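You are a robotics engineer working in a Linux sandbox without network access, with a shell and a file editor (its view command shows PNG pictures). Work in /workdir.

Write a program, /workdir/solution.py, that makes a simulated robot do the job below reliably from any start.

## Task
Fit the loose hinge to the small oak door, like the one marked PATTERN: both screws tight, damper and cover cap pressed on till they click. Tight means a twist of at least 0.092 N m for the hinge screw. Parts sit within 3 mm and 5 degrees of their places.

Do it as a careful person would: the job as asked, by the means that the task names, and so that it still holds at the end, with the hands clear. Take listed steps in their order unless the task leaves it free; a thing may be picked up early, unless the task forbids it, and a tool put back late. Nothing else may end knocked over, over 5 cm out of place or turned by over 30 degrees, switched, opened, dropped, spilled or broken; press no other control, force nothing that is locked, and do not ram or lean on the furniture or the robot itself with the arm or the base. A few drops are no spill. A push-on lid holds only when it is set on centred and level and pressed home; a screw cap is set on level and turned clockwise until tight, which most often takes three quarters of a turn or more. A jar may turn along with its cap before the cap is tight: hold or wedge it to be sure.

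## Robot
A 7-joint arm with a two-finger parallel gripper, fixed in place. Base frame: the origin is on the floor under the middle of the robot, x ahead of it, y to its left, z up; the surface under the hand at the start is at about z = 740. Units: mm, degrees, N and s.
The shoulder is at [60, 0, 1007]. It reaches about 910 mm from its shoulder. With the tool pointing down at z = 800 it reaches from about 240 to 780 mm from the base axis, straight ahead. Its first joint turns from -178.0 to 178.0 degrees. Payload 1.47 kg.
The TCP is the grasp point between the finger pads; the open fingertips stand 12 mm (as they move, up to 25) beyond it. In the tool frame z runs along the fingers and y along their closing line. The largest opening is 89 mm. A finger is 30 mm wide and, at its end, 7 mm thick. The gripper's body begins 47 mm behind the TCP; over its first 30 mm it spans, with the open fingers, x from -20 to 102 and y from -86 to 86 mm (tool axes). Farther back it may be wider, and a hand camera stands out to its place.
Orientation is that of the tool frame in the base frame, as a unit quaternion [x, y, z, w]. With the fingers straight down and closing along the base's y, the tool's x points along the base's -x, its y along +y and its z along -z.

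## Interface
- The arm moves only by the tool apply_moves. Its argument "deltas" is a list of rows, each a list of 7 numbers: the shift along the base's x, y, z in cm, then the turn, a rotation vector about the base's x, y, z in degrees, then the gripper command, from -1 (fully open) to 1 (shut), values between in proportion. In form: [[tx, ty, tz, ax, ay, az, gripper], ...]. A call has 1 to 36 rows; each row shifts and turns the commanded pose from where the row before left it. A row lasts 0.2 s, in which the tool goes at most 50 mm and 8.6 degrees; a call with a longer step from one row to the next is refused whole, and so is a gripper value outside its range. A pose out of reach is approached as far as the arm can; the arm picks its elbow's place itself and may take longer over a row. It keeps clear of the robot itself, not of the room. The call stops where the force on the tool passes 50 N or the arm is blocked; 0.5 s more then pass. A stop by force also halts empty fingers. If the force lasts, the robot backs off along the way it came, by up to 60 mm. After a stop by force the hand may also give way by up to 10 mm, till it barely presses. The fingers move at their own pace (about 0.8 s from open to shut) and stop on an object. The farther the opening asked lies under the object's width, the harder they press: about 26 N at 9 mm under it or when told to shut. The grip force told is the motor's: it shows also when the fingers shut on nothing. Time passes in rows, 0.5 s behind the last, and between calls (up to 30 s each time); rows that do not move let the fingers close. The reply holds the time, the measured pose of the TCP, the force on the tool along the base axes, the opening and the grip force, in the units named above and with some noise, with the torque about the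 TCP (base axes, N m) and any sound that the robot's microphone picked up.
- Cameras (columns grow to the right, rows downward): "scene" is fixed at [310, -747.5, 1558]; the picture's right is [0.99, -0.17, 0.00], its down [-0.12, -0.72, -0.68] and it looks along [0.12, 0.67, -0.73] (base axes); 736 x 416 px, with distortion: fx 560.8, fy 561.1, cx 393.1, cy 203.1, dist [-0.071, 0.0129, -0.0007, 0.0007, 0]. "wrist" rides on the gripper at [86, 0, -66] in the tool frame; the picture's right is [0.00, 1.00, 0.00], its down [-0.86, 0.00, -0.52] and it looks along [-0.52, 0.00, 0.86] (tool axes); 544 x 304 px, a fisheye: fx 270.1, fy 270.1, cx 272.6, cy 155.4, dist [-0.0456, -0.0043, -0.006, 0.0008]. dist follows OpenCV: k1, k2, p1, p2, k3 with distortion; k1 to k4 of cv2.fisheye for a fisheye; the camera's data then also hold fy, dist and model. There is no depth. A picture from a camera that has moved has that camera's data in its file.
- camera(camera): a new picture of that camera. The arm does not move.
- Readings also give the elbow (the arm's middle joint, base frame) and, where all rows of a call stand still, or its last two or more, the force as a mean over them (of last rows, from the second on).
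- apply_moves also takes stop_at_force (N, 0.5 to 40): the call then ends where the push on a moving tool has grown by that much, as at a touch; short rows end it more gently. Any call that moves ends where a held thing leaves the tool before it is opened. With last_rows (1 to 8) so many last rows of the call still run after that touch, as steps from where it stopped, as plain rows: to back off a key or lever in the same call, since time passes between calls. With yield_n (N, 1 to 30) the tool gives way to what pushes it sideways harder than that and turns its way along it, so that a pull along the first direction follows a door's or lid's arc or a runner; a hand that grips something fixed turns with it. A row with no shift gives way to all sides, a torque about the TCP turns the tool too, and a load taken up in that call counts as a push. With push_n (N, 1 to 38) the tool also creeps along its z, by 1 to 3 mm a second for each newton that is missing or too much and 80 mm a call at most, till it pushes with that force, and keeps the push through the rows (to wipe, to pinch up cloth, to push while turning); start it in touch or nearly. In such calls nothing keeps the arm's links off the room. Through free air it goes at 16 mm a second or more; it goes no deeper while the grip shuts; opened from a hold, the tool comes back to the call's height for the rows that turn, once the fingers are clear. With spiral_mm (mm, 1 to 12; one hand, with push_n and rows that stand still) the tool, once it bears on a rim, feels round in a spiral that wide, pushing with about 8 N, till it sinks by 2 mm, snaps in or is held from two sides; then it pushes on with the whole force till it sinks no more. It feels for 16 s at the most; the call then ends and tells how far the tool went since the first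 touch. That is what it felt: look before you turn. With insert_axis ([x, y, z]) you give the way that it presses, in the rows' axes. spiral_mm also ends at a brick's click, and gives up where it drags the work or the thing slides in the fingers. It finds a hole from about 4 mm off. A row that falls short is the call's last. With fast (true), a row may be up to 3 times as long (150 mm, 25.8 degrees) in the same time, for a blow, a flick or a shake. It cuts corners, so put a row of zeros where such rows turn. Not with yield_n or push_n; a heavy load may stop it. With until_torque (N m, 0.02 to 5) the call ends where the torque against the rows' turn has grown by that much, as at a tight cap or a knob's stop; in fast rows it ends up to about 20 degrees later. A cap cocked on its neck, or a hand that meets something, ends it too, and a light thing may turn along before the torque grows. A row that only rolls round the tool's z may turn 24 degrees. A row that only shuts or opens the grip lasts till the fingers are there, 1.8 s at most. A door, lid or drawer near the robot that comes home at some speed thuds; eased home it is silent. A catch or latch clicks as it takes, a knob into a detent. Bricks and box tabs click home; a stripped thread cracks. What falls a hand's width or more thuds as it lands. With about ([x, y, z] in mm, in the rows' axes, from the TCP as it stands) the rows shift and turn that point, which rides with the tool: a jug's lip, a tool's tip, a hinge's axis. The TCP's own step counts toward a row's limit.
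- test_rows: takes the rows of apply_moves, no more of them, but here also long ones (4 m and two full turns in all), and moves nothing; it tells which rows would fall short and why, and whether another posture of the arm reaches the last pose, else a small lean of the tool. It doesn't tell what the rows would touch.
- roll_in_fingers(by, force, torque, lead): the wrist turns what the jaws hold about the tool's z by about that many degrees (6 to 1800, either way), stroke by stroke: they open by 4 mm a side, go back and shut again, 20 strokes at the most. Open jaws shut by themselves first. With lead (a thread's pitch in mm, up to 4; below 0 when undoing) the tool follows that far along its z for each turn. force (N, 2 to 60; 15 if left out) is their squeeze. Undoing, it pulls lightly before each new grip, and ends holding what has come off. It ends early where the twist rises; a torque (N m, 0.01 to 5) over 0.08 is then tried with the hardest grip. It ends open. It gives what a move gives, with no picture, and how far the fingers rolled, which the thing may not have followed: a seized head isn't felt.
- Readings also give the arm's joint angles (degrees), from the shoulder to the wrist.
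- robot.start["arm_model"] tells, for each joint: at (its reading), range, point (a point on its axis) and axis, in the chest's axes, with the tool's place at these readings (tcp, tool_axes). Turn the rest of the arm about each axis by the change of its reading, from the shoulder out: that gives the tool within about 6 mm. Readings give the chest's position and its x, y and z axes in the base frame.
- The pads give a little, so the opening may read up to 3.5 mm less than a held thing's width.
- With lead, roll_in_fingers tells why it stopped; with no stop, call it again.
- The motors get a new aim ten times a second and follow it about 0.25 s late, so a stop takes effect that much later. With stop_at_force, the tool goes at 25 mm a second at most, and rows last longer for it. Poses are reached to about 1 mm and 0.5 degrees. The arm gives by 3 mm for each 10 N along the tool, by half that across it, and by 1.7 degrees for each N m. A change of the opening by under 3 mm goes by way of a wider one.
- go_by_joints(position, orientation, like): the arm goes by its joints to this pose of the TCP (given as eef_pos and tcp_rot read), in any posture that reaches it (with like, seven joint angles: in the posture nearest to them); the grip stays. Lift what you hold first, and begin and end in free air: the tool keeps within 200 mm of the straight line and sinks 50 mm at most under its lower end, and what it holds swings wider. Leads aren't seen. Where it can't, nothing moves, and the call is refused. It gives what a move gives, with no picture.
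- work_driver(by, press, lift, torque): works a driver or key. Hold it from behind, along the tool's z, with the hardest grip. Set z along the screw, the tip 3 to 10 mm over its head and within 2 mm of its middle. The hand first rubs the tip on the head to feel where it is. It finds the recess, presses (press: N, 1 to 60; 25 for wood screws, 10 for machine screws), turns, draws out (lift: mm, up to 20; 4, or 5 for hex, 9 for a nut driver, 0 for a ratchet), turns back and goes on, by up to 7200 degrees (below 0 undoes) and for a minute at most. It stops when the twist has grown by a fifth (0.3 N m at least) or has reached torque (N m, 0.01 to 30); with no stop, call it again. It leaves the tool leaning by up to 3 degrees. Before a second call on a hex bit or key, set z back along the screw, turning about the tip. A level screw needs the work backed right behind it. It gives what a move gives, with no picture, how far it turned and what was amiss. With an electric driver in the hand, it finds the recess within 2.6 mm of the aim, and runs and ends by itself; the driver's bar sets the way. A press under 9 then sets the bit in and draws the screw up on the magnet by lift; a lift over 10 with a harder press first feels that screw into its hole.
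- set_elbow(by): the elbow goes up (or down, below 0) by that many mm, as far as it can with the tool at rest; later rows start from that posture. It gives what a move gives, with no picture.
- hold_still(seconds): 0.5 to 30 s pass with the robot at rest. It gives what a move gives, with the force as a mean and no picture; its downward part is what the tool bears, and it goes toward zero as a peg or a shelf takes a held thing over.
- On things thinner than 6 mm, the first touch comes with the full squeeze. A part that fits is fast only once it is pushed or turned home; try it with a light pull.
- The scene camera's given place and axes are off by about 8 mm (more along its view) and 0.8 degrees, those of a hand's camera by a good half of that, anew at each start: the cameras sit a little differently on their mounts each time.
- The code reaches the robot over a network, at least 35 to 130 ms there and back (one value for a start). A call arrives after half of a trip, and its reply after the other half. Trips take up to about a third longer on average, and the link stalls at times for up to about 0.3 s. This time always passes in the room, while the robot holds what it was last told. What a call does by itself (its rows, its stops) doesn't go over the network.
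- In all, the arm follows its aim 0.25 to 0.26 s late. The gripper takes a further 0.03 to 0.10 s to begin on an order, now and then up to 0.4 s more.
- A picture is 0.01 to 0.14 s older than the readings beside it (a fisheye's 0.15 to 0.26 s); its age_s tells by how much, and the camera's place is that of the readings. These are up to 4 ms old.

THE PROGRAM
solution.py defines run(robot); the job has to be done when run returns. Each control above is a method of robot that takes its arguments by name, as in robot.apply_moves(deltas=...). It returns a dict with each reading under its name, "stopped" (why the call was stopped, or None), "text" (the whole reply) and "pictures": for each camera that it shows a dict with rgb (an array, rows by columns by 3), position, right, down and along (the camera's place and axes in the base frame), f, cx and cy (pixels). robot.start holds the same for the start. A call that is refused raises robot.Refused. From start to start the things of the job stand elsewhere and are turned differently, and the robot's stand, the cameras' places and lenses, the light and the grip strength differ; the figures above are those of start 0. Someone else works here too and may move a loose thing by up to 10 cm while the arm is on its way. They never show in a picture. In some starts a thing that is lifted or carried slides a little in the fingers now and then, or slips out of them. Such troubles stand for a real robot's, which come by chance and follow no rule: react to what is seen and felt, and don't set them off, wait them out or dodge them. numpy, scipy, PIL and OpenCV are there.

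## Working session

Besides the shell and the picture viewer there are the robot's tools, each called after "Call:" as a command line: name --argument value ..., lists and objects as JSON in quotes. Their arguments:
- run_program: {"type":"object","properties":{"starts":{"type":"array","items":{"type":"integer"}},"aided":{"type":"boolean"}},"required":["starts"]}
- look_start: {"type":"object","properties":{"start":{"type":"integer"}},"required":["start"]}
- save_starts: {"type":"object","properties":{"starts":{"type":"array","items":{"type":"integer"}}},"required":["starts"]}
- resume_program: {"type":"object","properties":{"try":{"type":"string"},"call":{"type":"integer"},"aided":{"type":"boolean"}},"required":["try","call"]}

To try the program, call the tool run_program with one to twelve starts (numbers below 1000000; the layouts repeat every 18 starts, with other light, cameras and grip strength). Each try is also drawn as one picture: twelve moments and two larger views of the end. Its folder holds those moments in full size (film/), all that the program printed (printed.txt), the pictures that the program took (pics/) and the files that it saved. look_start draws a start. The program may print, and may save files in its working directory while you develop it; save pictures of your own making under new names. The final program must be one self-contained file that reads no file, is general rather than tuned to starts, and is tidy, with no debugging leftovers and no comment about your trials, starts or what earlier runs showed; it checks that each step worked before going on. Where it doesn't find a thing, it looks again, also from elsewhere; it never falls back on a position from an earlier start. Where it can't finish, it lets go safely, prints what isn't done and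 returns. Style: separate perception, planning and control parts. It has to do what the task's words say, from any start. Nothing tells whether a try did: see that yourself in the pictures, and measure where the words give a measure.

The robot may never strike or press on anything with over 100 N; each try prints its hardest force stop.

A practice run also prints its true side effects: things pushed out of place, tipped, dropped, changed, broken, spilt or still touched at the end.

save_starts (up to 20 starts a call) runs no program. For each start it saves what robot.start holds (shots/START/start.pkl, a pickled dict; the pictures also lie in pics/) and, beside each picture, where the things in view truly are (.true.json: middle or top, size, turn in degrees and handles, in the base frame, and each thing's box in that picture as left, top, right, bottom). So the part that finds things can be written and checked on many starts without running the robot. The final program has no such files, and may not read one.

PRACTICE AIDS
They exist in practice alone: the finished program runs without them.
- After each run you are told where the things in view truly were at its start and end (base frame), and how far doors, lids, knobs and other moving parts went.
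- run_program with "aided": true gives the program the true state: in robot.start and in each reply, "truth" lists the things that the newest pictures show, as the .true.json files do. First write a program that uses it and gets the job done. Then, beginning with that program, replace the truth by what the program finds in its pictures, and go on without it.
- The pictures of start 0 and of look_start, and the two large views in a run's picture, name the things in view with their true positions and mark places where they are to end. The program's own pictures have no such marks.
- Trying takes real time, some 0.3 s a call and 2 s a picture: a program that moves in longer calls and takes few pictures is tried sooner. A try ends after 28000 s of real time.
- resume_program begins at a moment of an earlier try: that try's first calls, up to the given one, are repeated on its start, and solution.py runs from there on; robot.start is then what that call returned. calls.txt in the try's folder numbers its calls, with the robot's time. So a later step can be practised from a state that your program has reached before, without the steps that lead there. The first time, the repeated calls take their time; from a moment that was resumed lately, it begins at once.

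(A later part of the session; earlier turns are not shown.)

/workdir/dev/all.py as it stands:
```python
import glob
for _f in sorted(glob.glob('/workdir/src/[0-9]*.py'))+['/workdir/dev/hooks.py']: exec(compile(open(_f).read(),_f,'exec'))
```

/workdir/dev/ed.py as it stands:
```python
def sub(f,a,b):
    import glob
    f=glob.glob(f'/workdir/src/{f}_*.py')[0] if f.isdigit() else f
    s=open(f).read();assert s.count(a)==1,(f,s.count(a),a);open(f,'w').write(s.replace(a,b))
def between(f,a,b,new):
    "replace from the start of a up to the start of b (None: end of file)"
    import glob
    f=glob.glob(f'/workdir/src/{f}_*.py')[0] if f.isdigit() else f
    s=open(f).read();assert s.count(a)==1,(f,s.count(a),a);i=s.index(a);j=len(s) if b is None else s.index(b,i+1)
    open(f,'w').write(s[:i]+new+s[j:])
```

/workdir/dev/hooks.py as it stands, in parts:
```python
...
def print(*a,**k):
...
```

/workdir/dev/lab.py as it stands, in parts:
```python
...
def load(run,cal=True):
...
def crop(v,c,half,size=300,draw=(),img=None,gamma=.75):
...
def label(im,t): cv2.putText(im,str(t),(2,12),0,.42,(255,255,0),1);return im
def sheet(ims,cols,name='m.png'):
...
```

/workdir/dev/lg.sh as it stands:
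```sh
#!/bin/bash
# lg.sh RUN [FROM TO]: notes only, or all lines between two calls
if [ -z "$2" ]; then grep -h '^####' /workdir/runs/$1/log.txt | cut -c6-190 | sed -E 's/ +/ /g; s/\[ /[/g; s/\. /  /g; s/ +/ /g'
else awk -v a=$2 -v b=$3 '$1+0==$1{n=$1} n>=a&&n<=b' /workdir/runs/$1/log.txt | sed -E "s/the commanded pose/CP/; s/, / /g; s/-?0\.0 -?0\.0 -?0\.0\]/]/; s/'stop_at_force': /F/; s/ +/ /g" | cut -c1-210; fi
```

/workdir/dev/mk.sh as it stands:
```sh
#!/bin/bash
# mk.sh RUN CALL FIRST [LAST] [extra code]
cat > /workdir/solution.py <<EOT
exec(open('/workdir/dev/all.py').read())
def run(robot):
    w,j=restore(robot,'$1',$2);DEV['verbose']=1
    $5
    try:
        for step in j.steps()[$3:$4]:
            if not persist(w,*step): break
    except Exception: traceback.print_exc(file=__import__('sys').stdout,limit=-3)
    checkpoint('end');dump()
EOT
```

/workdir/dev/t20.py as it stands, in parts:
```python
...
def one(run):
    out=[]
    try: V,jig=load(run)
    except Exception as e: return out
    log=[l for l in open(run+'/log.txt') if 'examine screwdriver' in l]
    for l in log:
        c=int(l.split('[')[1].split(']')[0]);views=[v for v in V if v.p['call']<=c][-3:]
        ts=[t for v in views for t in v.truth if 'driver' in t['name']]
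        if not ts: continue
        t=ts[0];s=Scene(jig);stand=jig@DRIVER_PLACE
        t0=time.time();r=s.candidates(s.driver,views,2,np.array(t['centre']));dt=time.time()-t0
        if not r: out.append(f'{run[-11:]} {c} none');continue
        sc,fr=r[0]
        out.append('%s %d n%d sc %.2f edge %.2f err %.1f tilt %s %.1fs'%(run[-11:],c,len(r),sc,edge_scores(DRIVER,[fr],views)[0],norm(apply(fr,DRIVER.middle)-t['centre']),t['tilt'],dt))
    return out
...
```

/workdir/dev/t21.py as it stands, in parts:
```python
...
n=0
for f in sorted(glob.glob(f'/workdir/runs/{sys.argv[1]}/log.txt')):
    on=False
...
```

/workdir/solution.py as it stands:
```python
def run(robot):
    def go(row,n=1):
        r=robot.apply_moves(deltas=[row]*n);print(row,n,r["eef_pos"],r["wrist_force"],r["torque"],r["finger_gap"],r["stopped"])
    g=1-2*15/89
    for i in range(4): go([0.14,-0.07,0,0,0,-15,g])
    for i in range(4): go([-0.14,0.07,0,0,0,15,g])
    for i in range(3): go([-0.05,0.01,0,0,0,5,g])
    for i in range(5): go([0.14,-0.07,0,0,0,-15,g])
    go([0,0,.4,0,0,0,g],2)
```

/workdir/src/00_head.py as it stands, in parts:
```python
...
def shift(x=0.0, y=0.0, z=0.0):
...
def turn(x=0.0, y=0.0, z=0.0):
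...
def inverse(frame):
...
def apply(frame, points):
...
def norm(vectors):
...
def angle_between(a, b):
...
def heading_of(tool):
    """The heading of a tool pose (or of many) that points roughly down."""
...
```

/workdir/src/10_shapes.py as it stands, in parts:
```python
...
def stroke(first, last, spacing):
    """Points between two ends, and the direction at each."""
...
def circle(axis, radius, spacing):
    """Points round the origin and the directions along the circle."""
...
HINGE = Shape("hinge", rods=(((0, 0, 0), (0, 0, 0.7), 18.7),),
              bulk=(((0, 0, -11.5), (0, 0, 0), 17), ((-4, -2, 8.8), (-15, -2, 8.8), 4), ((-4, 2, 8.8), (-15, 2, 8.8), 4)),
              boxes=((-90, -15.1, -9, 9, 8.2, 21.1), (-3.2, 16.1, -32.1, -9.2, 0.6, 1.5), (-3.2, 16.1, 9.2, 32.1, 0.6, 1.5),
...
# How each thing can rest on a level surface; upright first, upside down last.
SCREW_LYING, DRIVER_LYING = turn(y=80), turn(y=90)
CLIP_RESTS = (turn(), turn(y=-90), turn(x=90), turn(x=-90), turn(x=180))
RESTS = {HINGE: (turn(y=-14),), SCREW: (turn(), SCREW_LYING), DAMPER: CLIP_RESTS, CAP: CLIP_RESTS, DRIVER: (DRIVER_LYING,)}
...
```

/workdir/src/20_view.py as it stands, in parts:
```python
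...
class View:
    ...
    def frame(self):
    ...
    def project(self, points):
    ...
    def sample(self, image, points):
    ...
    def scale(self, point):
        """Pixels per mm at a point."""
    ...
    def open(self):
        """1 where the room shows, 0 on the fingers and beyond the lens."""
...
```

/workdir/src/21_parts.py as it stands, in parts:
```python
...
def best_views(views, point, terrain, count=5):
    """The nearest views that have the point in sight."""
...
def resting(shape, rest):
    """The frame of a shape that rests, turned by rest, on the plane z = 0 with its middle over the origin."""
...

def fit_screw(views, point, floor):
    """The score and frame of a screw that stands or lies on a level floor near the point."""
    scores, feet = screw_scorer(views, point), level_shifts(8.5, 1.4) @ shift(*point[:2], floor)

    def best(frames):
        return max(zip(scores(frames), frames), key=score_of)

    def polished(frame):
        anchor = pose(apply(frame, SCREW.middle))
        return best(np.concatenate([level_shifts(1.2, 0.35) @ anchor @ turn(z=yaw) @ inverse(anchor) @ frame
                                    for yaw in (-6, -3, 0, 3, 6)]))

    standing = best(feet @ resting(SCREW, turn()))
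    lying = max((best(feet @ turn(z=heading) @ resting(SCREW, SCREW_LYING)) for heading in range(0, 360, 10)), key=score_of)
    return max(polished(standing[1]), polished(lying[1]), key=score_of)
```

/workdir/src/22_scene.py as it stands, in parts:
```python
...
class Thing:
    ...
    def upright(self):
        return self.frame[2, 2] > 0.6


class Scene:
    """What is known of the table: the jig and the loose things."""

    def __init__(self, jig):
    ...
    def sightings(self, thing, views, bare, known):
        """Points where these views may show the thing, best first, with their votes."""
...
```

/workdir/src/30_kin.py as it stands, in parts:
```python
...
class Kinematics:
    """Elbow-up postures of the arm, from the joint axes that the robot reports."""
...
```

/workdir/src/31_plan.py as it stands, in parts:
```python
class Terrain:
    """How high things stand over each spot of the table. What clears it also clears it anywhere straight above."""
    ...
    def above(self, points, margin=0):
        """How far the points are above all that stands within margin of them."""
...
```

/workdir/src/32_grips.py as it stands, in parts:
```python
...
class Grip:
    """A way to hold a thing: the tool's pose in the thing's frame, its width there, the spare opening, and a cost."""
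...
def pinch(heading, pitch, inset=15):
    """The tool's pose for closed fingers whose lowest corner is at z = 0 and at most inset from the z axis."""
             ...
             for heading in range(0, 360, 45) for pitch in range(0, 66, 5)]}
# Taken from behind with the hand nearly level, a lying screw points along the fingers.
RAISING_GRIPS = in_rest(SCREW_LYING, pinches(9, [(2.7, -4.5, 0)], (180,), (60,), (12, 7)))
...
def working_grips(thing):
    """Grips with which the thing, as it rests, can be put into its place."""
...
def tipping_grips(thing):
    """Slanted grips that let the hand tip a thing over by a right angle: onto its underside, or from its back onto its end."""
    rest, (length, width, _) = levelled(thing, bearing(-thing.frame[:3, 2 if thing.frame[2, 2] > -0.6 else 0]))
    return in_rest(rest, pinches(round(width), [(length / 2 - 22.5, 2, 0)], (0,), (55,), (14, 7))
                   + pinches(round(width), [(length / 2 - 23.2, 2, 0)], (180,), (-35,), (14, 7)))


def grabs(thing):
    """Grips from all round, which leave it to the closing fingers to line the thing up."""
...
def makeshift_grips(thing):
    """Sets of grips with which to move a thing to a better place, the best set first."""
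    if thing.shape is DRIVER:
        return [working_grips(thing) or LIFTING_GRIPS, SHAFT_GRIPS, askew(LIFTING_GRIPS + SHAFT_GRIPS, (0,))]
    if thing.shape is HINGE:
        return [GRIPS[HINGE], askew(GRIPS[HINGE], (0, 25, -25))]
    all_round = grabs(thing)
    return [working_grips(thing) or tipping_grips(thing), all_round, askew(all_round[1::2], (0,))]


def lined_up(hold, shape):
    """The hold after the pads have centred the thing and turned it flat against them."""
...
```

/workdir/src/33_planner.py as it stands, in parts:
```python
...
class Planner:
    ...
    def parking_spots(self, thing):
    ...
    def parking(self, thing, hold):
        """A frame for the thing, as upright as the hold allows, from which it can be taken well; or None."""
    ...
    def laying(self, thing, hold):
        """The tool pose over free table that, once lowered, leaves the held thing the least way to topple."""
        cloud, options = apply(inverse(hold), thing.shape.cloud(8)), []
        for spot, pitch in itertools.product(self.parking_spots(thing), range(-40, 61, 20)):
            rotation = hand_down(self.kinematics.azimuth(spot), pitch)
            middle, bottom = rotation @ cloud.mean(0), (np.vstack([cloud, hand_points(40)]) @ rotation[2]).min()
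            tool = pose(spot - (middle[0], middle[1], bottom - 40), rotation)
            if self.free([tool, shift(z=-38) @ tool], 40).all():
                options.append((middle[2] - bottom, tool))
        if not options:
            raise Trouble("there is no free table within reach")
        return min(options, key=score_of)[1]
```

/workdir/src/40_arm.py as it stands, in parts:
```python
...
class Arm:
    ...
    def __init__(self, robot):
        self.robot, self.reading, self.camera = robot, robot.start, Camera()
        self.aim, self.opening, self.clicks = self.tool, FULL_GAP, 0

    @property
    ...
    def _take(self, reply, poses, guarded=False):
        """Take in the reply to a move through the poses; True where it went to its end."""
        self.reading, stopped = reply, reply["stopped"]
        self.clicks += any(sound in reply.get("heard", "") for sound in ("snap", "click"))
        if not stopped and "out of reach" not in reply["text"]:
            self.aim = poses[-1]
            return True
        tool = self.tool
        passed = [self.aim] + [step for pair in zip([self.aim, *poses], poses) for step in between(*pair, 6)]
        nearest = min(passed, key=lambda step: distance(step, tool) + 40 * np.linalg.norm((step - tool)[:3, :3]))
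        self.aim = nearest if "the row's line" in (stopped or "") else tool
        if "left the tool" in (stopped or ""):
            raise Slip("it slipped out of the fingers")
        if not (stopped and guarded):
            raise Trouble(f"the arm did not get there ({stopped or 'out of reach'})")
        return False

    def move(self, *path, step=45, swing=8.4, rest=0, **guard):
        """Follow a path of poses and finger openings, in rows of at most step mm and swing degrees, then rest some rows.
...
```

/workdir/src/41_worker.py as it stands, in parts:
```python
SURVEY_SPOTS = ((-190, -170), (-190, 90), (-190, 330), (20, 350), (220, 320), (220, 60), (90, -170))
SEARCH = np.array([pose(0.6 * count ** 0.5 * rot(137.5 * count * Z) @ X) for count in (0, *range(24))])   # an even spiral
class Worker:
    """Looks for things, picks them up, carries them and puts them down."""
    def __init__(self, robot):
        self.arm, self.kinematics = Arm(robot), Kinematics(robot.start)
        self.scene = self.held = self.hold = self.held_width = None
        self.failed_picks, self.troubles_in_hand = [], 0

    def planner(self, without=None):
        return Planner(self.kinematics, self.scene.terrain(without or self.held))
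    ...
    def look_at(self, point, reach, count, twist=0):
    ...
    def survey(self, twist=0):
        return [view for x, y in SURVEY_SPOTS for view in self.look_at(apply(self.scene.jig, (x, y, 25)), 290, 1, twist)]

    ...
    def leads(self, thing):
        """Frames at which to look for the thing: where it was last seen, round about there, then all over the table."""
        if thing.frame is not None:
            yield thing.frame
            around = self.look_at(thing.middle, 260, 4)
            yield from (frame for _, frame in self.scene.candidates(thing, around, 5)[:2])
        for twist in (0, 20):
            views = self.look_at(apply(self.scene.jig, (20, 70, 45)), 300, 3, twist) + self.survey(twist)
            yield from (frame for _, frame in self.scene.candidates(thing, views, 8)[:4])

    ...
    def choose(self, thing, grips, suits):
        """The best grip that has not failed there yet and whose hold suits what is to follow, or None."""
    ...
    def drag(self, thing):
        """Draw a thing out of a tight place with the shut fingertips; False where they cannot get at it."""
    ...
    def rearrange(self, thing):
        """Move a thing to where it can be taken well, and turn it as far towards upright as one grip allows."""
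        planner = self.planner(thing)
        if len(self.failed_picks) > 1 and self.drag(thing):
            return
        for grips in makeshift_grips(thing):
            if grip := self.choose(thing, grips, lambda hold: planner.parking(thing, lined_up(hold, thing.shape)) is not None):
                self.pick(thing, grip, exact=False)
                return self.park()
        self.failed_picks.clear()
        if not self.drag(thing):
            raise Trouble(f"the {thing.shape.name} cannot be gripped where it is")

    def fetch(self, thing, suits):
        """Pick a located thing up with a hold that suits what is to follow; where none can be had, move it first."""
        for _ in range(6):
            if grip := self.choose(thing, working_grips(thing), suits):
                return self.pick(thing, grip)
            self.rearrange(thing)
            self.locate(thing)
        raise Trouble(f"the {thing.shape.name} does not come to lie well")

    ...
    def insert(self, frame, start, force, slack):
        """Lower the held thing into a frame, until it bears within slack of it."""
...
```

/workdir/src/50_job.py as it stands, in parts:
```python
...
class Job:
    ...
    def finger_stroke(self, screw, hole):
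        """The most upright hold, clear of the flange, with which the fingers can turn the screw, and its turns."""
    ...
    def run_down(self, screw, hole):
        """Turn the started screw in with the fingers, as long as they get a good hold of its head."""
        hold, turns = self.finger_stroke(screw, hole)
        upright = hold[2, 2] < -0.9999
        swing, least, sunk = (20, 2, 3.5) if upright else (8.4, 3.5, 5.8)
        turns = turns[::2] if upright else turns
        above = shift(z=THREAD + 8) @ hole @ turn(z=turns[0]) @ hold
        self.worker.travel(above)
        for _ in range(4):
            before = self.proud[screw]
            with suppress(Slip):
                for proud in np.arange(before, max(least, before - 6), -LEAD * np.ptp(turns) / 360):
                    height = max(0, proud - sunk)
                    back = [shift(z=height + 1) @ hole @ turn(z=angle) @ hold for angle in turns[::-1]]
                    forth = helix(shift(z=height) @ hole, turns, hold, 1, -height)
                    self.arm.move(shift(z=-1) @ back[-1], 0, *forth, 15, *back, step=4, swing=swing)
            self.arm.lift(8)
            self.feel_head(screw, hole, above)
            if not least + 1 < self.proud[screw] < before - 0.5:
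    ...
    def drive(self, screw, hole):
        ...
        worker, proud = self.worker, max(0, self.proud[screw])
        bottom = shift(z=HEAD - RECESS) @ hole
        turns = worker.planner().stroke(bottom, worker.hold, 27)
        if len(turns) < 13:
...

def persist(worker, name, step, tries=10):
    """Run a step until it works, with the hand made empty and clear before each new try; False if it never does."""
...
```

Call:
resume_program --try "038_start35" --call 254 --aided true

```text
start 35: the program ran to its end; ended at 469 s after 17 calls; force stops 0; side effects: none; picture: runs/040_start35/film.png
truly, at the start (base frame, mm): loose cup hinge middle [794.0, 131.0, 751.0], turned 122.0 degrees; hinge screw middle [435.0, -378.0, 748.0], turned -118.0 degrees; hinge screw middle [462.0, -380.0, 748.0], turned 162.0 degrees; clip-on damper middle [465.0, 101.0, 750.0], turned -150.0 degrees; hinge cover cap middle [509.0, 207.0, 746.0], turned -30.0 degrees
truly, at the end (base frame, mm): loose cup hinge middle [518.0, -173.0, 776.0], turned -92.0 degrees; hinge screw middle [560.0, -199.0, 773.0], turned -86.0 degrees; hinge screw middle [561.0, -151.0, 770.0], turned -160.0 degrees; clip-on damper middle [465.0, 101.0, 750.0], turned -150.0 degrees; hinge cover cap middle [509.0, 207.0, 746.0], turned -30.0 degrees; orange cross screwdriver middle [589.0, -305.0, 833.0], turned 0.0 degrees; yellow plug middle [562.0, -391.0, 746.0], turned -176.0 degrees; red plug middle [563.0, -450.0, 746.0], turned -135.0 degrees; red link lead middle [505.0, -562.0, 743.0]
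[0.14, -0.07, 0, 0, 0, -15, 0.6629213483146068] 1 [564.4, -195.6, 800.6] [1.9, -2.2, 0.6] [-0.01, -0.02, 0.02] 14.4 None
[0.14, -0.07, 0, 0, 0, -15, 0.6629213483146068] 1 [565.7, -195.8, 800.4] [0.8, -1.3, 0.3] [-0.01, 0.02, 0.02] 14.4 None
[0.14, -0.07, 0, 0, 0, -15, 0.6629213483146068] 1 [566.7, -196.3, 799.9] [-0.3, -0.1, 0.0] [0.03, -0.01, -0.01] 15.1 None
[0.14, -0.07, 0, 0, 0, -15, 0.6629213483146068] 1 [568.3, -197.9, 800.5] [0.0, 0.0, -0.1] [0.0, 0.0, 0.01] 15.1 None
[-0.14, 0.07, 0, 0, 0, 15, 0.6629213483146068] 1 [566.7, -195.6, 799.9] [0.3, -0.1, 0.1] [-0.02, -0.01, 0.01] 15.1 None
[-0.14, 0.07, 0, 0, 0, 15, 0.6629213483146068] 1 [567.3, -194.3, 801.3] [3.7, 1.2, 0.8] [0.03, -0.03, -0.04] 15.1 None
[-0.14, 0.07, 0, 0, 0, 15, 0.6629213483146068] 1 [564.5, -194.4, 802.3] [0.8, 0.6, 3.0] [0.03, -0.01, -0.01] 15.1 None
[-0.14, 0.07, 0, 0, 0, 15, 0.6629213483146068] 1 [563.7, -194.3, 800.8] [-0.6, 0.4, -0.1] [0.0, -0.04, 0.02] 15.1 None
[-0.05, 0.01, 0, 0, 0, 5, 0.6629213483146068] 1 [562.1, -194.3, 800.1] [0.2, 0.0, 0.2] [0.0, -0.02, -0.04] 15.1 None
[-0.05, 0.01, 0, 0, 0, 5, 0.6629213483146068] 1 [562.0, -193.8, 800.0] [0.7, 0.4, 0.2] [0.03, -0.02, -0.01] 14.4 None
[-0.05, 0.01, 0, 0, 0, 5, 0.6629213483146068] 1 [561.8, -193.2, 800.0] [2.3, 0.2, -0.7] [0.06, -0.05, -0.03] 14.4 None
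[0.14, -0.07, 0, 0, 0, -15, 0.6629213483146068] 1 [561.8, -194.8, 800.2] [1.6, 0.4, 0.4] [-0.03, 0.0, -0.02] 15.0 None
[0.14, -0.07, 0, 0, 0, -15, 0.6629213483146068] 1 [563.0, -197.9, 800.9] [-1.9, -3.3, 0.1] [-0.07, 0.09, 0.13] 15.0 None
[0.14, -0.07, 0, 0, 0, -15, 0.6629213483146068] 1 [565.4, -196.0, 800.1] [0.9, -1.1, 0.4] [0.0, -0.02, -0.02] 15.0 None
[0.14, -0.07, 0, 0, 0, -15, 0.6629213483146068] 1 [566.9, -196.6, 800.2] [-0.6, -0.1, 0.1] [0.06, 0.04, 0.0] 15.0 None
[0.14, -0.07, 0, 0, 0, -15, 0.6629213483146068] 1 [567.8, -197.5, 800.2] [0.0, -1.0, 0.6] [0.02, -0.04, 0.0] 15.0 None
[0, 0, 0.4, 0, 0, 0, 0.6629213483146068] 2 [567.5, -197.3, 808.0] [-0.4, -0.6, -0.3] [-0.02, -0.02, -0.01] 15.0 None
```

```bash
cd /workdir && cat > dev/t22.py <<'EOT'
import sys; sys.path.insert(0,'/workdir/dev')
from lab import *
ims=[]
for run in ('runs/038_start35','runs/038_start36','runs/038_start33'):
    V,jig=load(run);c=apply(jig,(0,0,36))
    V=[v for v in V if v.p['call']>90 and v.sample(v.open,c)>.9]
    V=sorted(V,key=lambda v:-v.scale(c)*np.sin(np.radians(angle_between(v.eye-c,Z))))
    ch=[]
    for v in V:
        if all(angle_between(v.eye-c,u.eye-c)>25 for u in ch): ch.append(v)
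    for v in ch[:4]:
        im=crop(v,c,25,300,gamma=.55);p=v.project(c);s=300/(50*v.scale(c))
        q=(v.project(apply(jig,(6,0,37.3)))-p)*s+150;cv2.circle(im,q.astype(int),2,(255,0,0),-1)
        ims.append(label(im,apply(inverse(jig),v.eye).round()))
sheet(ims,4)
EOT
python3 dev/t22.py
```

```text
(no output)
```

View /workdir/pics/m.png

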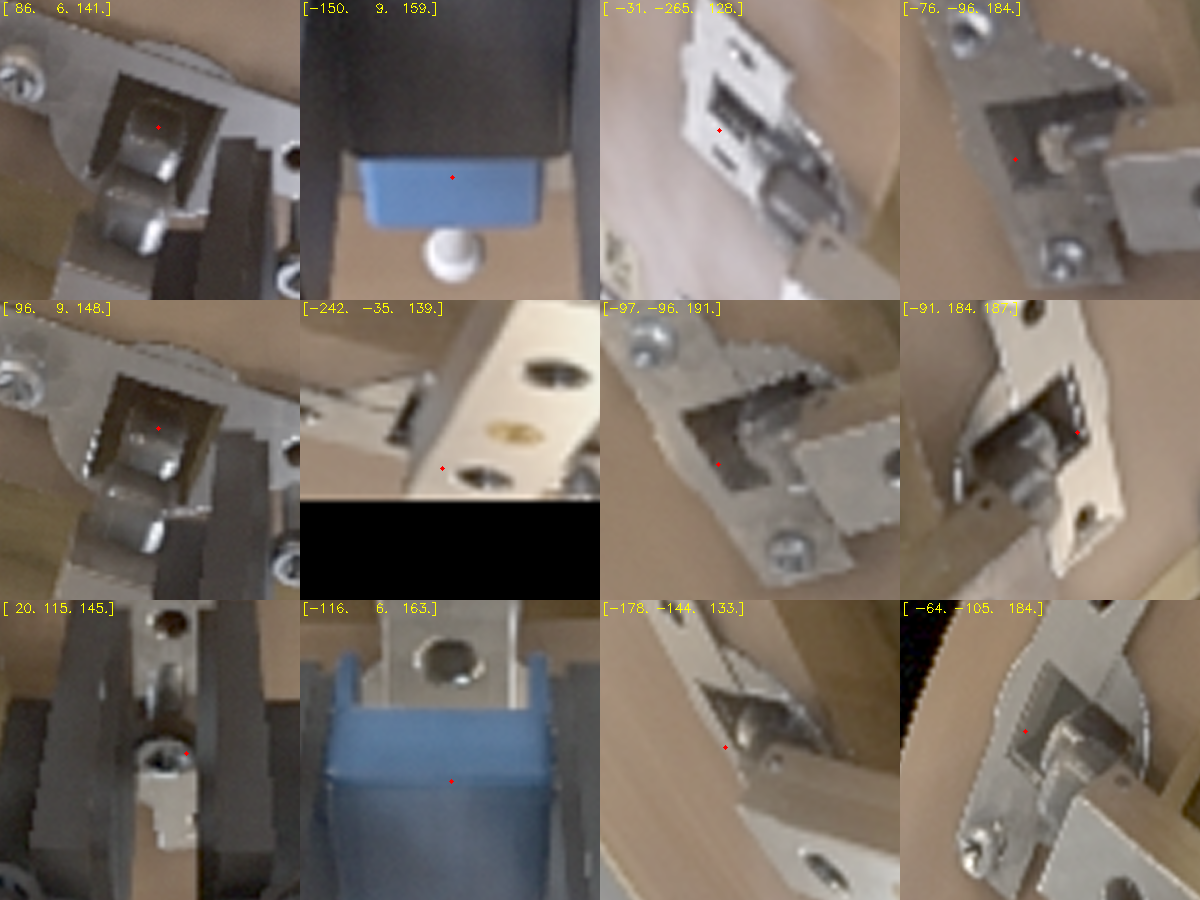

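```bash
cd /workdir && python3 - <<'EOT'
import sys; sys.path.insert(0,'dev')
from ed import *
sub('10','((-4, -2, 8.8), (-15, -2, 8.8), 4), ((-4, 2, 8.8), (-15, 2, 8.8), 4)','((7, -2, 8.8), (-15, -2, 8.8), 4), ((7, 2, 8.8), (-15, 2, 8.8), 4)')
EOT
cat > dev/t23.py <<'EOT'
import sys; sys.path.insert(0,'/workdir/dev')
from lab import *
for run in sorted(glob.glob('runs/038_*')):
    fs=sorted(glob.glob(run+'/state_*.pkl'),key=lambda s:int(s.split('_')[-1][:-4]));st=pickle.load(open(fs[2],'rb'))
    k=Kinematics.__new__(Kinematics);vars(k).update(st['kin']);w=Worker.__new__(Worker);w.kinematics=k;w.scene=Scene(st['jig']);w.held=None;w.arm=None
    for t,f in zip(w.scene.parts+[w.scene.driver],st['frames']): t.frame=f
    j=Job(w);out=[]
    for s,h in j.holes.items():
        hold,turns=j.finger_stroke(s,h);out.append((hold[0,3].round(),round(angle_between(hold[:3,2],-Z)),np.ptp(turns),[round(heading_of(inverse(st['jig'])@h@turn(z=a)@hold)) for a in turns[[0,-1]]],[len(w.planner(s).stroke(shift(z=THREAD)@h,g.hold,18)) for g in GRIPS[SCREW][:4:2]]))
    print(run[-7:],*[' '.join(map(str,o)) for o in out],sep=' | ')
EOT
python3 dev/t23.py; cat dev/t8.py
```

```text
start31 | 6.0 0 75.0 [121, 46] [8, 8] | -6.0 0 60.0 [118, 58] [2, 5]
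start32 | 6.0 0 82.5 [123, 40] [7, 7] | -6.0 0 60.00000000000001 [119, 59] [2, 6]
start33 | -6.0 0 75.0 [-59, -134] [6, 8] | 6.0 0 30.0 [22, -8] [2, 1]
start34 | 6.0 0 75.0 [120, 45] [8, 8] | -6.0 0 75.0 [137, 62] [2, 8]
start35 | 6.0 0 75.0 [118, 43] [8, 8] | -6.0 0 67.49999999999999 [128, 61] [2, 7]
start36 | 6.0 0 75.0 [121, 46] [8, 8] | -6.0 0 60.00000000000001 [118, 58] [2, 5]
start37 | 6.0 0 75.0 [120, 45] [8, 8] | -6.0 0 67.5 [124, 56] [3, 6]
start39 | -6.0 0 52.49999999999999 [-55, -108] [4, 3] | -4.0 25 45.0 [-35, -80] [0, 0]
start40 | -6.0 0 82.5 [-55, -138] [8, 8] | -6.0 0 52.5 [114, 62] [2, 5]
start41 | 6.0 0 75.0 [121, 46] [8, 8] | -6.0 0 74.99999999999999 [132, 57] [2, 7]
start42 | 6.0 0 75.0 [121, 46] [8, 6] | -6.0 0 82.50000000000001 [139, 57] [2, 7]
start56 | 6.0 0 82.5 [125, 43] [8, 8] | -6.0 0 75.0 [135, 60] [2, 8]
exec(open('/workdir/dev/lab.py').read())
from multiprocessing import Pool
KEY={'hinge':'loose','screw':'hinge screw'}
def one(d):
    V,jig=load(d);V=V[:14];sc=Scene(jig);o=[]
    for th in sc.parts:
        cs=sc.candidates(th,V,3);th.frame=next((f for _,f in cs),None);ts=truths(V,KEY.get(th.shape.name,th.shape.name))
        o.append(th.shape.name[:3]+' '+' '.join('%.2f%s'%(e,'' if min(norm(apply(f,th.shape.middle)-t['centre']) for t in ts)<20 else '!'+str(apply(inverse(jig)@f,th.shape.middle).round().astype(int)[:2])) for e,f in cs[:1 if th.shape is not SCREW else 2]))
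    return d[5:]+' '+' | '.join(o)
if __name__=='__main__':
    cv2.setNumThreads(1)
    for r in Pool(4).imap(one,sum([sorted(glob.glob('runs/'+a)) for a in sys.argv[1:]],[])): print(r)
```

```bash
cd /workdir && python3 - <<'EOT'
import sys; sys.path.insert(0,'dev')
from ed import *
sub('10','((7, -2, 8.8), (-15, -2, 8.8), 4), ((7, 2, 8.8), (-15, 2, 8.8), 4)','((-4, -2, 8.8), (-15, -2, 8.8), 4), ((-4, 2, 8.8), (-15, 2, 8.8), 4)')
sub('50','''                    back = [shift(z=height + 1) @ hole''','''                    back = [shift(z=height + 4) @ hole''')
sub('50','self.arm.move(shift(z=-1) @ back[-1], 0, *forth, 15, *back, step=4, swing=swing)','self.arm.move(shift(z=-4) @ back[-1], 0, *forth, 15, *back, step=4, swing=swing)')
sub('50','''        bottom = shift(z=HEAD - RECESS) @ hole
''','''        self.proud[screw] = min(proud + 2, THREAD)   # should this try fail, the next allows for a higher head
        bottom = shift(z=HEAD - RECESS) @ hole
''')
# screw on its head
sub('10','SCREW_LYING, DRIVER_LYING = turn(y=80), turn(y=90)','SCREW_LYING, DRIVER_LYING, UPSIDE_DOWN = turn(y=80), turn(y=90), turn(x=180)')
sub('10','turn(x=-90), turn(x=180))','turn(x=-90), UPSIDE_DOWN)')
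sub('21','''    standing = best(feet @ resting(SCREW, turn()))
''','''    standing = [best(feet @ resting(SCREW, rest)) for rest in (turn(), UPSIDE_DOWN)]
''')
sub('21','return max(polished(standing[1]), polished(lying[1]), key=score_of)','return max((polished(frame) for _, frame in (*standing, lying)), key=score_of)')
EOT
cat > dev/t24.py <<'EOT'
import sys; sys.path.insert(0,'/workdir/dev')
import lab
from lab import *
from multiprocessing import Pool
src=open('/workdir/src/21_parts.py').read();src=src[src.index('def fit_screw'):];src=src[:src.rindex('    return ')]+'    return [polished(frame) for _, frame in (*standing, lying)]'
exec(src.replace('def fit_screw','def fit3'))
def one(run):
    out=[]
    V,jig=load(run);bare=Terrain(jig)
    for l in [l for l in open(run+'/log.txt') if 'examine screw ' in l and 'true' in l and 'none' not in l]:
        c=int(l.split('[')[1].split(']')[0]);views=[v for v in V if v.p['call']<=c][-3:]
        tr=apply(jig,np.array(l.split('true [')[1].split(']')[0].split(),float));tilt=int(l.split()[-1]);at=apply(jig,np.array(l.split('at [')[1].split(']')[0].split(),float))
        if norm(tr-at)>30: continue
        s=Scene(jig);ps=[(p,v) for p,v in s.sightings(s.screws[0],views,bare,bare) if norm((p-tr)[:2])<12]
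        if not ps: continue
        p,vote=ps[0];r=fit3(best_views(views,p,bare),p,p[2]-bare.above(p));k=0 if tilt<30 else 1 if tilt>150 else 2
        sc=np.array([e for e,_ in r]);out.append((run[5:],c,k,sc,vote,norm((apply(r[k][1],SCREW.middle)-tr)[:2])))
    return out
if __name__=='__main__':
    cv2.setNumThreads(1)
    R=sum(Pool(2).map(one,sorted(glob.glob('runs/'+sys.argv[1]))),[])
    for k in range(3):
        A=[r for r in R if r[2]==k]
        for j in range(3):
            if j!=k and A: print('true',k,'vs',j,len(A),np.sort([r[3][k]-r[3][j] for r in A])[:12])
        if A: print('  score',np.sort([r[3][k]+r[4] for r in A])[:8],'err',np.sort([r[5] for r in A])[-6:])
EOT
python3 dev/chk.py; export OMP_NUM_THREADS=1 OPENBLAS_NUM_THREADS=1; python3 dev/t24.py '03[2358]_*'; python3 dev/t8.py '038_*'
```

```text
undefined set()
unused []
lines 1809 longest 137
true 0 vs 1 54 [0.15 0.16 0.19 0.19 0.21 0.21 0.21 0.21 0.21 0.22 0.23 0.25]
true 0 vs 2 54 [0.34 0.34 0.35 0.39 0.4  0.4  0.42 0.43 0.43 0.43 0.45 0.46]
  score [1.68 1.68 1.69 1.7  1.74 1.76 1.77 1.83] err [1.34 1.37 1.37 1.42 1.46 1.61]
true 1 vs 0 20 [0.22 0.24 0.25 0.26 0.29 0.3  0.3  0.32 0.32 0.32 0.32 0.32]
true 1 vs 2 20 [0.32 0.34 0.35 0.36 0.37 0.39 0.39 0.39 0.4  0.4  0.4  0.41]
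  score [1.63 1.68 1.69 1.7  1.71 1.71 1.73 1.73] err [1.29 1.34 1.4  1.54 1.59 1.96]
true 2 vs 0 25 [0.12 0.15 0.17 0.17 0.19 0.2  0.21 0.21 0.23 0.24 0.26 0.29]
true 2 vs 1 25 [-0.1  -0.01  0.    0.03  0.03  0.06  0.07  0.1   0.11  0.11  0.11  0.13]
  score [1.19 1.19 1.52 1.6  1.61 1.64 1.64 1.68] err [1.35 1.35 1.39 1.45 1.51 1.74]
038_start31 hin 1.17 | dam 1.55 | cov 1.44 | scr 1.89 1.83 | scr 1.83
038_start32 hin 0.56![ 70 -67] | dam 1.16 | cov 1.74 | scr 1.65 1.48 | scr 1.48 1.23![133 299]
038_start33 hin 1.37 | dam 1.40 | cov 1.27 | scr 2.32 2.16 | scr 2.16 0.98![  27 -270]
038_start34 hin 1.56 | dam 1.31 | cov 1.43 | scr 1.73 1.10 | scr 1.10 0.61
038_start35 hin 1.78 | dam 1.21 | cov 1.61 | scr 1.41 1.32 | scr 1.32 1.25![286 341]
038_start36 hin 1.61 | dam 1.50 | cov 1.53 | scr 1.96 1.86 | scr 1.86
038_start37 hin 1.00 | dam 1.51 | cov 1.35 | scr 1.55 1.49 | scr 1.49 0.83
038_start39 hin 1.83 | dam 1.26 | cov 1.33 | scr 1.97 1.56 | scr 1.56 0.92
038_start40 hin 1.84 | dam 1.44 | cov 1.47 | scr 2.03 1.48 | scr 1.48
038_start41 hin 1.79 | dam 1.51 | cov 1.71 | scr 1.58 1.29 | scr 1.29
038_start42 hin 1.73 | dam 1.45 | cov 1.62 | scr 1.39 | scr 
038_start56 hin 1.58 | dam 1.47 | cov 1.69 | scr 1.84 1.35 | scr 1.35 0.81![ 46 -49]
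```

```bash
cd /workdir && python3 - <<'EOT'
import sys; sys.path.insert(0,'dev')
from ed import *
between('21','    standing = [best(',None,'''    standing, inverted = (polished(best(feet @ resting(SCREW, rest))[1]) for rest in (turn(), UPSIDE_DOWN))
    lying = max((best(feet @ turn(z=heading) @ resting(SCREW, SCREW_LYING)) for heading in range(0, 360, 10)), key=score_of)
    return max(standing, polished(lying[1]), (inverted[0] - 0.15, inverted[1]), key=score_of)
''')
sub('21','''a screw that stands or lies on a level floor near the point."""''','''a screw that stands, lies or, less likely, stands on its head on a level floor near the point."""''')
sub('22','''        return self.frame[2, 2] > 0.6
''','''        return self.frame[2, 2] > 0.6

    @property
    def inverted(self):
        return self.frame[2, 2] < -0.6
''')
sub('32','2 if thing.frame[2, 2] > -0.6 else 0','0 if thing.inverted else 2')
sub('32','''# Taken from behind''','''# Held at the edge of the pads, a screw that stands on its head can be leant over close to the table.
TOPPLING_GRIPS = [Grip(UPSIDE_DOWN @ shift(z=-1) @ pinch(heading, 0, 6), 9, spare, -spare)
                  for heading in range(0, 360, 15) for spare in (12, 7)]
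# Taken from behind''')
sub('32','''    all_round = grabs(thing)
''','''    if thing.shape is SCREW and thing.inverted:
        return [TOPPLING_GRIPS]
    all_round = grabs(thing)
''')
sub('41','''        planner = self.planner(thing)
        if len(self.failed_picks) > 1 and self.drag(thing):
            return
        for grips in makeshift_grips(thing):
            if grip := self.choose(thing, grips, lambda hold: planner.parking(thing, lined_up(hold, thing.shape)) is not None):
''','''        def can_be_put_down(hold):
            return grips is TOPPLING_GRIPS or planner.parking(thing, lined_up(hold, thing.shape)) is not None

        planner = self.planner(thing)
        if len(self.failed_picks) > 1 and self.drag(thing):
            return
        for grips in makeshift_grips(thing):
            if grip := self.choose(thing, grips, can_be_put_down):
''')
sub('41','''            if grip := self.choose(thing, working_grips(thing), suits):''','''            if len(self.failed_picks) < 3 and (grip := self.choose(thing, working_grips(thing), suits)):''')
sub('41','''        self.failed_picks, self.troubles_in_hand = [], 0
''','''        self.failed_picks, self.troubles_in_hand = [], 0
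        self.twists = itertools.cycle((20, 7, 33, 13, 27, 0))   # so that each new search looks from other sides
''')
sub('41','''        for twist in (0, 20):''','''        for twist in itertools.islice(self.twists, 2):''')
sub('41','''        return [view for x, y in SURVEY_SPOTS for view in self.look_at(apply(self.scene.jig, (x, y, 25)), 290, 1, twist)]''',
'''        spots = apply(self.scene.jig, SURVEY_SPOTS) + 2 * twist * rot(25 * twist * Z) @ X
        return [view for spot in spots for view in self.look_at(spot, 290, 1, twist)]''')
sub('41','SURVEY_SPOTS = ((-190, -170), (-190, 90), (-190, 330), (20, 350), (220, 320), (220, 60), (90, -170))','SURVEY_SPOTS = [(x, y, 25) for x, y in ((-190, -170), (-190, 90), (-190, 330), (20, 350), (220, 320), (220, 60), (90, -170))]')
sub('50','tries=10','tries=15')
EOT
python3 dev/chk.py; dev/lg.sh 038_start56 256 268 | sed -E 's/ q \[[^]]*\]//'
dev/mk.sh 038_start56 619 2 3
```

```text
undefined set()
unused []
lines 1821 longest 137
257 441.0 apply 8 [0.0 0.0 -29.0 ] {F6} -> [27.5 61.5 59.0] hd 0 F [-1.0 0.4 -0.6] Mz -0.04 gap 21.1 
258 443.5 apply 11 [0.0 -0.0 -6.0 -0.1 -0.1 -0.1] {F3} -> [27.4 61.7 56.2] hd -0 F [0.0 -0.1 0.7] Mz -0.03 gap 21.1 ['stopped in row 10: force r']
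259 444.7 apply 1 [0.0 0.0 0.0 ] -> [27.4 61.7 56.1] hd -0 F [-0.22 0.26 0.32] Mz 0.0 gap 9.3 
260 445.9 apply 3 [0.0 0.0 12.0 ] -> [27.6 61.2 68.1] hd -0 F [-0.2 0.8 -0.8] Mz -0.03 gap 9.3 
261 451.3 apply 22 [-167.1 102.5 -26.1 -0.0 -1.1 144.9] -> [-139.8 164.5 42.6] hd 145 F [0.8 0.4 0.0] Mz 0.0 gap 0.0 
262 452.0 apply 1 [0.0 0.0 -4.5 ] {F6} -> [-139.9 164.4 37.9] hd 145 F [-0.5 -0.5 -0.1] Mz -0.02 gap 0.0 
263 453.0 apply 2 [0.0 0.0 -6.0 ] {F6} -> [-139.8 164.3 31.6] hd 145 F [-0.2 0.3 -0.1] Mz -0.01 gap 0.0 
264 456.4 apply 17 [0.2 -0.2 -9.9 -0.0 0.1 0.0] {F3} -> [-139.5 165.2 24.2] hd 145 F [0.2 0.1 0.9] Mz 0.01 gap 0.0 ['stopped in row 14: force r']
#### [264] lower screw -1.5 [ 1.62 -1.05] 
265 457.3 apply 1 [0.0 0.0 0.0 ] -> [-139.2 165.4 24.9] hd 145 F [0.59 0.59 1.46] Mz -0.01 gap 9.6 
266 458.5 apply 3 [-0.2 -0.3 32.0 ] -> [-140.8 163.4 55.7] hd 145 F [0.0 -0.4 -0.1] Mz 0.04 gap 10.2 
267 461.9 go_by 1 [0 0 0 0 0 0] -> [-145.2 153.4 68.8] hd -18 F [0.7 1.0 1.2] Mz -0.02 gap 10.2 
268 463.5 apply 1 [0.0 0.0 0.0 ] -> [-145.0 153.7 68.8] hd -18 F [0.02 -0.05 -0.1] Mz -0.03 gap 88.9 
```

Call:
resume_program --try "038_start56" --call 619 --aided true

```text
start 56: the program ran to its end; ended at 1096 s after 122 calls; force stops 0; side effects: none; picture: runs/041_start56/film.png
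truly, at the start (base frame, mm): loose cup hinge middle [690.0, 367.0, 762.0], turned -65.0 degrees; hinge screw middle [442.0, 134.0, 748.0], turned -41.0 degrees; hinge screw middle [716.0, -67.0, 743.0], turned -15.0 degrees; clip-on damper middle [480.0, 366.0, 750.0], turned -15.0 degrees; hinge cover cap middle [556.0, 391.0, 746.0], turned -169.0 degrees; orange cross screwdriver middle [639.0, -105.0, 833.0], turned 0.0 degrees
truly, at the end (base frame, mm): loose cup hinge middle [568.0, 27.0, 776.0], turned -92.0 degrees; hinge screw middle [610.0, 49.0, 770.0], turned -48.0 degrees; hinge screw middle [611.0, 1.0, 771.0], turned 42.0 degrees; clip-on damper middle [480.0, 366.0, 750.0], turned -15.0 degrees; hinge cover cap middle [556.0, 391.0, 746.0], turned -169.0 degrees; orange cross screwdriver middle [639.0, -105.0, 833.0], turned 0.0 degrees; yellow plug middle [695.0, -71.0, 746.0], turned 155.0 degrees; red plug middle [613.0, -250.0, 746.0], turned -135.0 degrees; red link lead middle [555.0, -362.0, 743.0]
[619] == set the second screw clock 861.3 real 311
[630] examine screw at [-139.  157.    8.] 1.78 [  3.   0. 180.] mid [-151.7  179.1    8.3] true [-151.3  180.3    7.8] yaw 150 tilt 180
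[630] grip screw None
[630] grip screw (array([  7.8,  -4.5, -24. , -30. ,   0. , 180. ]), 9, 12, -12)
[634] shows screw True 0.64 mid [-151.7  179.1    8.3] true [-151.3  180.3    7.8] yaw 150 tilt 180
[652] examine screw at [-140.  188.    8.] 1.66 [  6.   0. 180.] mid [-140.1  188.     8.3] 
[652] grip screw None
[652] grip screw (array([  8.7,  -2.3, -24. , -15. ,   0. , 180. ]), 9, 12, -12)
[656] shows screw True 0.56 mid [-140.1  188.     8.3] 
[674] examine screw at [-139.  188.    8.] 1.66 [  6.   0. 180.] mid [-139.   187.2    8.3] true [-138.3  188.3    7.8] yaw 151 tilt 180
[674] grip screw None
[674] grip screw (array([  8.7,  -2.3, -24. , -15. ,   0. , 180. ]), 9, 12, -12)
[678] shows screw True 0.58 mid [-139.   187.2    8.3] true [-138.3  188.3    7.8] yaw 151 tilt 180
[696] examine screw at [-139.  188.    8.] 1.89 [-157.   80.    0.] mid [-144.2  186.1    3.9] true [-145.3  186.3    3.8] yaw 113 tilt 78
[696] grip screw (array([-18.6,  -0. ,  15.3, 180. ,  20. ,  -0. ]), 9, 12, 60)
[700] shows screw True 0.38 mid [-144.2  186.1    3.9] true [-145.3  186.3    3.8] yaw 113 tilt 78
[709] shows screw True 0.42 mid [  6.2 -23.9  52.7] true [  5.8 -23.7  52.8] yaw 123 tilt 2
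[711] lower screw 0.1 [-0.01 -0.24] 
[714] bites True
[717] finger pitch 0 stroke 120
[733] proud 4.0
[741] proud 1.3
[741] == end clock 1095.7 real 440
```

```bash
cd /workdir && cp solution_034.py solution.py; for r in "636 644" "660 666" "682 688"; do dev/lg.sh 041_start56 $r | sed -E 's/ q \[[^]]*\]//'; done
```

```text
636 881.2 apply 11 [-0.1 0.1 -6.0 0.0 0.1 0.1] {F3} -> [-144.4 184.4 25.2] hd 33 F [0.1 0.4 0.0] Mz -0.02 gap 21.1 ['stopped in row 9: force ro']
637 882.4 apply 1 [0.0 0.0 0.0 ] -> [-144.4 184.4 25.2] hd 33 F [-0.04 -0.16 -0.02] Mz 0.0 gap 8.9 
638 883.6 apply 3 [0.0 0.0 12.0 ] -> [-144.9 184.4 36.1] hd 33 F [-0.7 0.6 -0.4] Mz -0.02 gap 8.9 
639 885.0 apply 3 [12.8 8.1 28.0 0.0 0.0 -5.3] -> [-130.4 191.5 64.0] hd 28 F [0.2 -0.8 -0.2] Mz -0.02 gap 8.9 
640 889.0 apply 29 [-0.5 0.3 -79.4 0.0 -0.1 -0.0] {F4} -> [-132.2 192.3 25.0] hd 28 F [-0.6 -0.2 1.0] Mz 0.01 gap 8.9 ['stopped in row 17: force r']
641 890.0 apply 1 [0.0 0.0 0.0 ] -> [-132.2 192.3 25.1] hd 28 F [-0.07 -0.04 0.38] Mz -0.01 gap 18.9 
642 891.2 apply 3 [0.0 0.0 32.0 ] -> [-131.6 192.2 55.4] hd 28 F [-0.5 -0.9 -0.8] Mz -0.06 gap 18.9 
643 893.5 go_by 1 [0 0 0 0 0 0] -> [-146.0 184.7 75.6] hd -54 F [-0.1 0.1 0.2] Mz -0.01 gap 18.9 
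644 894.9 apply 1 [0.0 0.0 0.0 ] -> [-146.0 184.7 75.4] hd -54 F [0.02 -0.12 -0.11] Mz -0.01 gap 89.0 
660 912.8 apply 3 [0.0 0.0 12.0 ] -> [-132.0 191.2 35.7] hd 21 F [-0.3 -0.4 0.1] Mz -0.03 gap 9.3 
661 914.2 apply 3 [0.1 0.8 28.0 -0.0 0.0 6.7] -> [-131.7 192.1 64.1] hd 28 F [0.2 -0.7 0.1] Mz 0.0 gap 9.3 
662 918.1 apply 29 [0.1 -0.0 -79.5 -0.1 0.2 0.0] {F4} -> [-131.2 191.7 25.2] hd 28 F [0.3 0.5 1.0] Mz -0.01 gap 9.3 ['stopped in row 17: force r']
663 919.1 apply 1 [0.0 0.0 0.0 ] -> [-131.6 191.5 25.3] hd 28 F [-0.09 0.0 0.65] Mz 0.03 gap 18.7 
664 920.3 apply 3 [0.0 0.0 32.0 ] -> [-131.6 191.8 57.0] hd 28 F [0.6 0.2 0.0] Mz 0.0 gap 18.7 
665 922.5 go_by 1 [0 0 0 0 0 0] -> [-144.8 183.5 75.5] hd -54 F [0.5 0.5 0.1] Mz -0.01 gap 18.7 
666 923.9 apply 1 [0.0 0.0 0.0 ] -> [-144.7 183.5 75.5] hd -54 F [0.02 -0.2 -0.21] Mz 0.02 gap 88.8 
682 941.7 apply 3 [0.0 0.0 12.0 ] -> [-130.7 190.7 36.9] hd 21 F [-0.6 0.9 0.3] Mz 0.02 gap 9.0 
683 943.1 apply 3 [-0.5 1.8 28.0 0.0 -0.0 6.7] -> [-131.9 192.1 64.3] hd 28 F [0.5 1.2 0.1] Mz -0.02 gap 9.0 
684 947.1 apply 29 [0.4 0.1 -79.6 -0.1 0.0 0.1] {F4} -> [-130.8 192.6 24.3] hd 28 F [0.1 0.9 0.5] Mz 0.04 gap 0.0 ['stopped in row 17: force r']
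685 948.4 apply 1 [0.0 0.0 0.0 ] -> [-130.8 193.0 24.8] hd 28 F [-0.44 0.87 1.78] Mz 0.0 gap 9.3 
686 949.5 apply 3 [0.0 0.0 32.0 ] -> [-131.7 193.3 56.8] hd 28 F [0.7 -0.2 -0.4] Mz 0.02 gap 9.8 
687 951.8 go_by 1 [0 0 0 0 0 0] -> [-144.6 184.7 74.8] hd -54 F [-0.2 -0.7 0.1] Mz -0.01 gap 9.8 
688 953.2 apply 1 [0.0 0.0 0.0 ] -> [-144.6 184.7 74.7] hd -54 F [0.01 0.07 0.07] Mz 0.01 gap 88.8 
```

```bash
cd /workdir && python3 - <<'EOT'
import sys; sys.path.insert(0,'dev')
from ed import *
sub('33','''        """The tool pose over free table that, once lowered, leaves the held thing the least way to topple."""''','''        """The tool pose over free table that, once lowered, leaves the held thing low, and not upside down again."""''')
sub('33','itertools.product(self.parking_spots(thing), range(-40, 61, 20))','itertools.product(self.parking_spots(thing), (60,) if thing.inverted else range(-40, 61, 20))')
sub('40','''        self.aim, self.opening, self.clicks = self.tool, FULL_GAP, 0
''','''        self.aim, self.opening, self.holding, self.clicks = self.tool, FULL_GAP, False, 0
''')
sub('40','''        if not stopped and "out of reach" not in reply["text"]:
''','''        lost = "left the tool" in (stopped or "") or (self.holding and self.empty)
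        self.holding = self.opening == 0 and not self.empty
        if not (stopped or lost or "out of reach" in reply["text"]):
''')
sub('40','''        if "left the tool" in (stopped or ""):
            raise''','''        if lost:
            raise''')
EOT
python3 dev/chk.py; sed -n 30,55p src/40_arm.py; dev/mk.sh 038_start56 619 2 3
```

```text
undefined set()
unused []
lines 1823 longest 137
    def load(self):
        """The upward force on the hand."""
        return self.reading.get("mean force", self.reading["wrist_force"])[2]

    def _take(self, reply, poses, guarded=False):
        """Take in the reply to a move through the poses; True where it went to its end."""
        self.reading, stopped = reply, reply["stopped"]
        self.clicks += any(sound in reply.get("heard", "") for sound in ("snap", "click"))
        lost = "left the tool" in (stopped or "") or (self.holding and self.empty)
        self.holding = self.opening == 0 and not self.empty
        if not (stopped or lost or "out of reach" in reply["text"]):
            self.aim = poses[-1]
            return True
        tool = self.tool
        passed = [self.aim] + [step for pair in zip([self.aim, *poses], poses) for step in between(*pair, 6)]
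        nearest = min(passed, key=lambda step: distance(step, tool) + 40 * np.linalg.norm((step - tool)[:3, :3]))
        self.aim = nearest if "the row's line" in (stopped or "") else tool
        if lost:
            raise Slip("it slipped out of the fingers")
        if not (stopped and guarded):
            raise Trouble(f"the arm did not get there ({stopped or 'out of reach'})")
        return False

    def move(self, *path, step=45, swing=8.4, rest=0, **guard):
        """Follow a path of poses and finger openings, in rows of at most step mm and swing degrees, then rest some rows.
```

Call:
resume_program --try "038_start56" --call 619 --aided true

```text
start 56: the program ran to its end; ended at 1117 s after 134 calls; force stops 0; side effects: none; picture: runs/042_start56/film.png
truly, at the start (base frame, mm): loose cup hinge middle [690.0, 367.0, 762.0], turned -65.0 degrees; hinge screw middle [442.0, 134.0, 748.0], turned -41.0 degrees; hinge screw middle [716.0, -67.0, 743.0], turned -15.0 degrees; clip-on damper middle [480.0, 366.0, 750.0], turned -15.0 degrees; hinge cover cap middle [556.0, 391.0, 746.0], turned -169.0 degrees; orange cross screwdriver middle [639.0, -105.0, 833.0], turned 0.0 degrees
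truly, at the end (base frame, mm): loose cup hinge middle [568.0, 26.0, 776.0], turned -91.0 degrees; hinge screw middle [610.0, 49.0, 770.0], turned -48.0 degrees; hinge screw middle [610.0, 1.0, 771.0], turned 105.0 degrees; clip-on damper middle [480.0, 366.0, 750.0], turned -15.0 degrees; hinge cover cap middle [556.0, 391.0, 746.0], turned -169.0 degrees; orange cross screwdriver middle [639.0, -105.0, 833.0], turned 0.0 degrees; yellow plug middle [695.0, -71.0, 746.0], turned 155.0 degrees; red plug middle [613.0, -250.0, 746.0], turned -135.0 degrees; red link lead middle [555.0, -362.0, 743.0]
[619] == set the second screw clock 861.3 real 0
[630] examine screw at [-139.  157.    8.] none true [-154.3  180.3    7.8] yaw -179 tilt 180
[642] cands screw 1.68 [-154.  179.    8.] 1.49 [-6. 15. 34.] 1.08 [ 47. -49.  34.]
[651] examine screw at [-154.  179.    8.] 1.73 [  3.   0. 180.] mid [-155.   180.     8.3] true [-154.3  180.3    7.8] yaw -179 tilt 180
[651] grip screw None
[651] grip screw (array([  7.8,  -4.5, -24. , -30. ,   0. , 180. ]), 9, 12, -12)
[657] shows screw True 0.66 mid [-155.   180.     8.3] true [-154.3  180.3    7.8] yaw -179 tilt 180
[679] examine screw at [-141.  186.    9.] 1.89 [36. 80. -0.] mid [-146.6  187.5    3.9] true [-146.3  187.3    2.8] yaw -20 tilt 79
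[679] grip screw None
[679] grip screw None
[679] grip screw (array([-21.2,   0.7,  -2.7, -31.2, -78.4,  30.7]), 9, 12, 38)
[683] shows screw True 0.44 mid [-146.6  187.5    3.9] true [-146.3  187.3    2.8] yaw -20 tilt 79
[690] lower screw 0.1 [-0.15  0.12] 
[702] examine screw at [-139.  188.    4.] 1.68 [170.  80.   0.] mid [-138.6  187.4    3.9] true [-139.3  188.3    2.8] yaw 125 tilt 79
[702] grip screw (array([-18.6,  -0. ,  15.3, 180. ,  20. ,  -0. ]), 9, 12, 60)
[708] shows screw True 0.26 mid [-138.6  187.4    3.9] true [-139.3  188.3    2.8] yaw 125 tilt 79
[716] shows screw True 0.35 mid [  4.9 -23.   51.4] true [  4.8 -22.7  51.8] yaw -178 tilt 6
[718] lower screw 2.8 [ 0.12 -0.58] 
[720] lower screw 2.7 [ 0.05 -0.36] 
[723] lower screw 0.2 [-0.26 -0.77] 
[726] bites True
[729] finger pitch 0 stroke 120
[745] proud 4.1
[753] proud 1.6
[753] == end clock 1117.3 real 136
```

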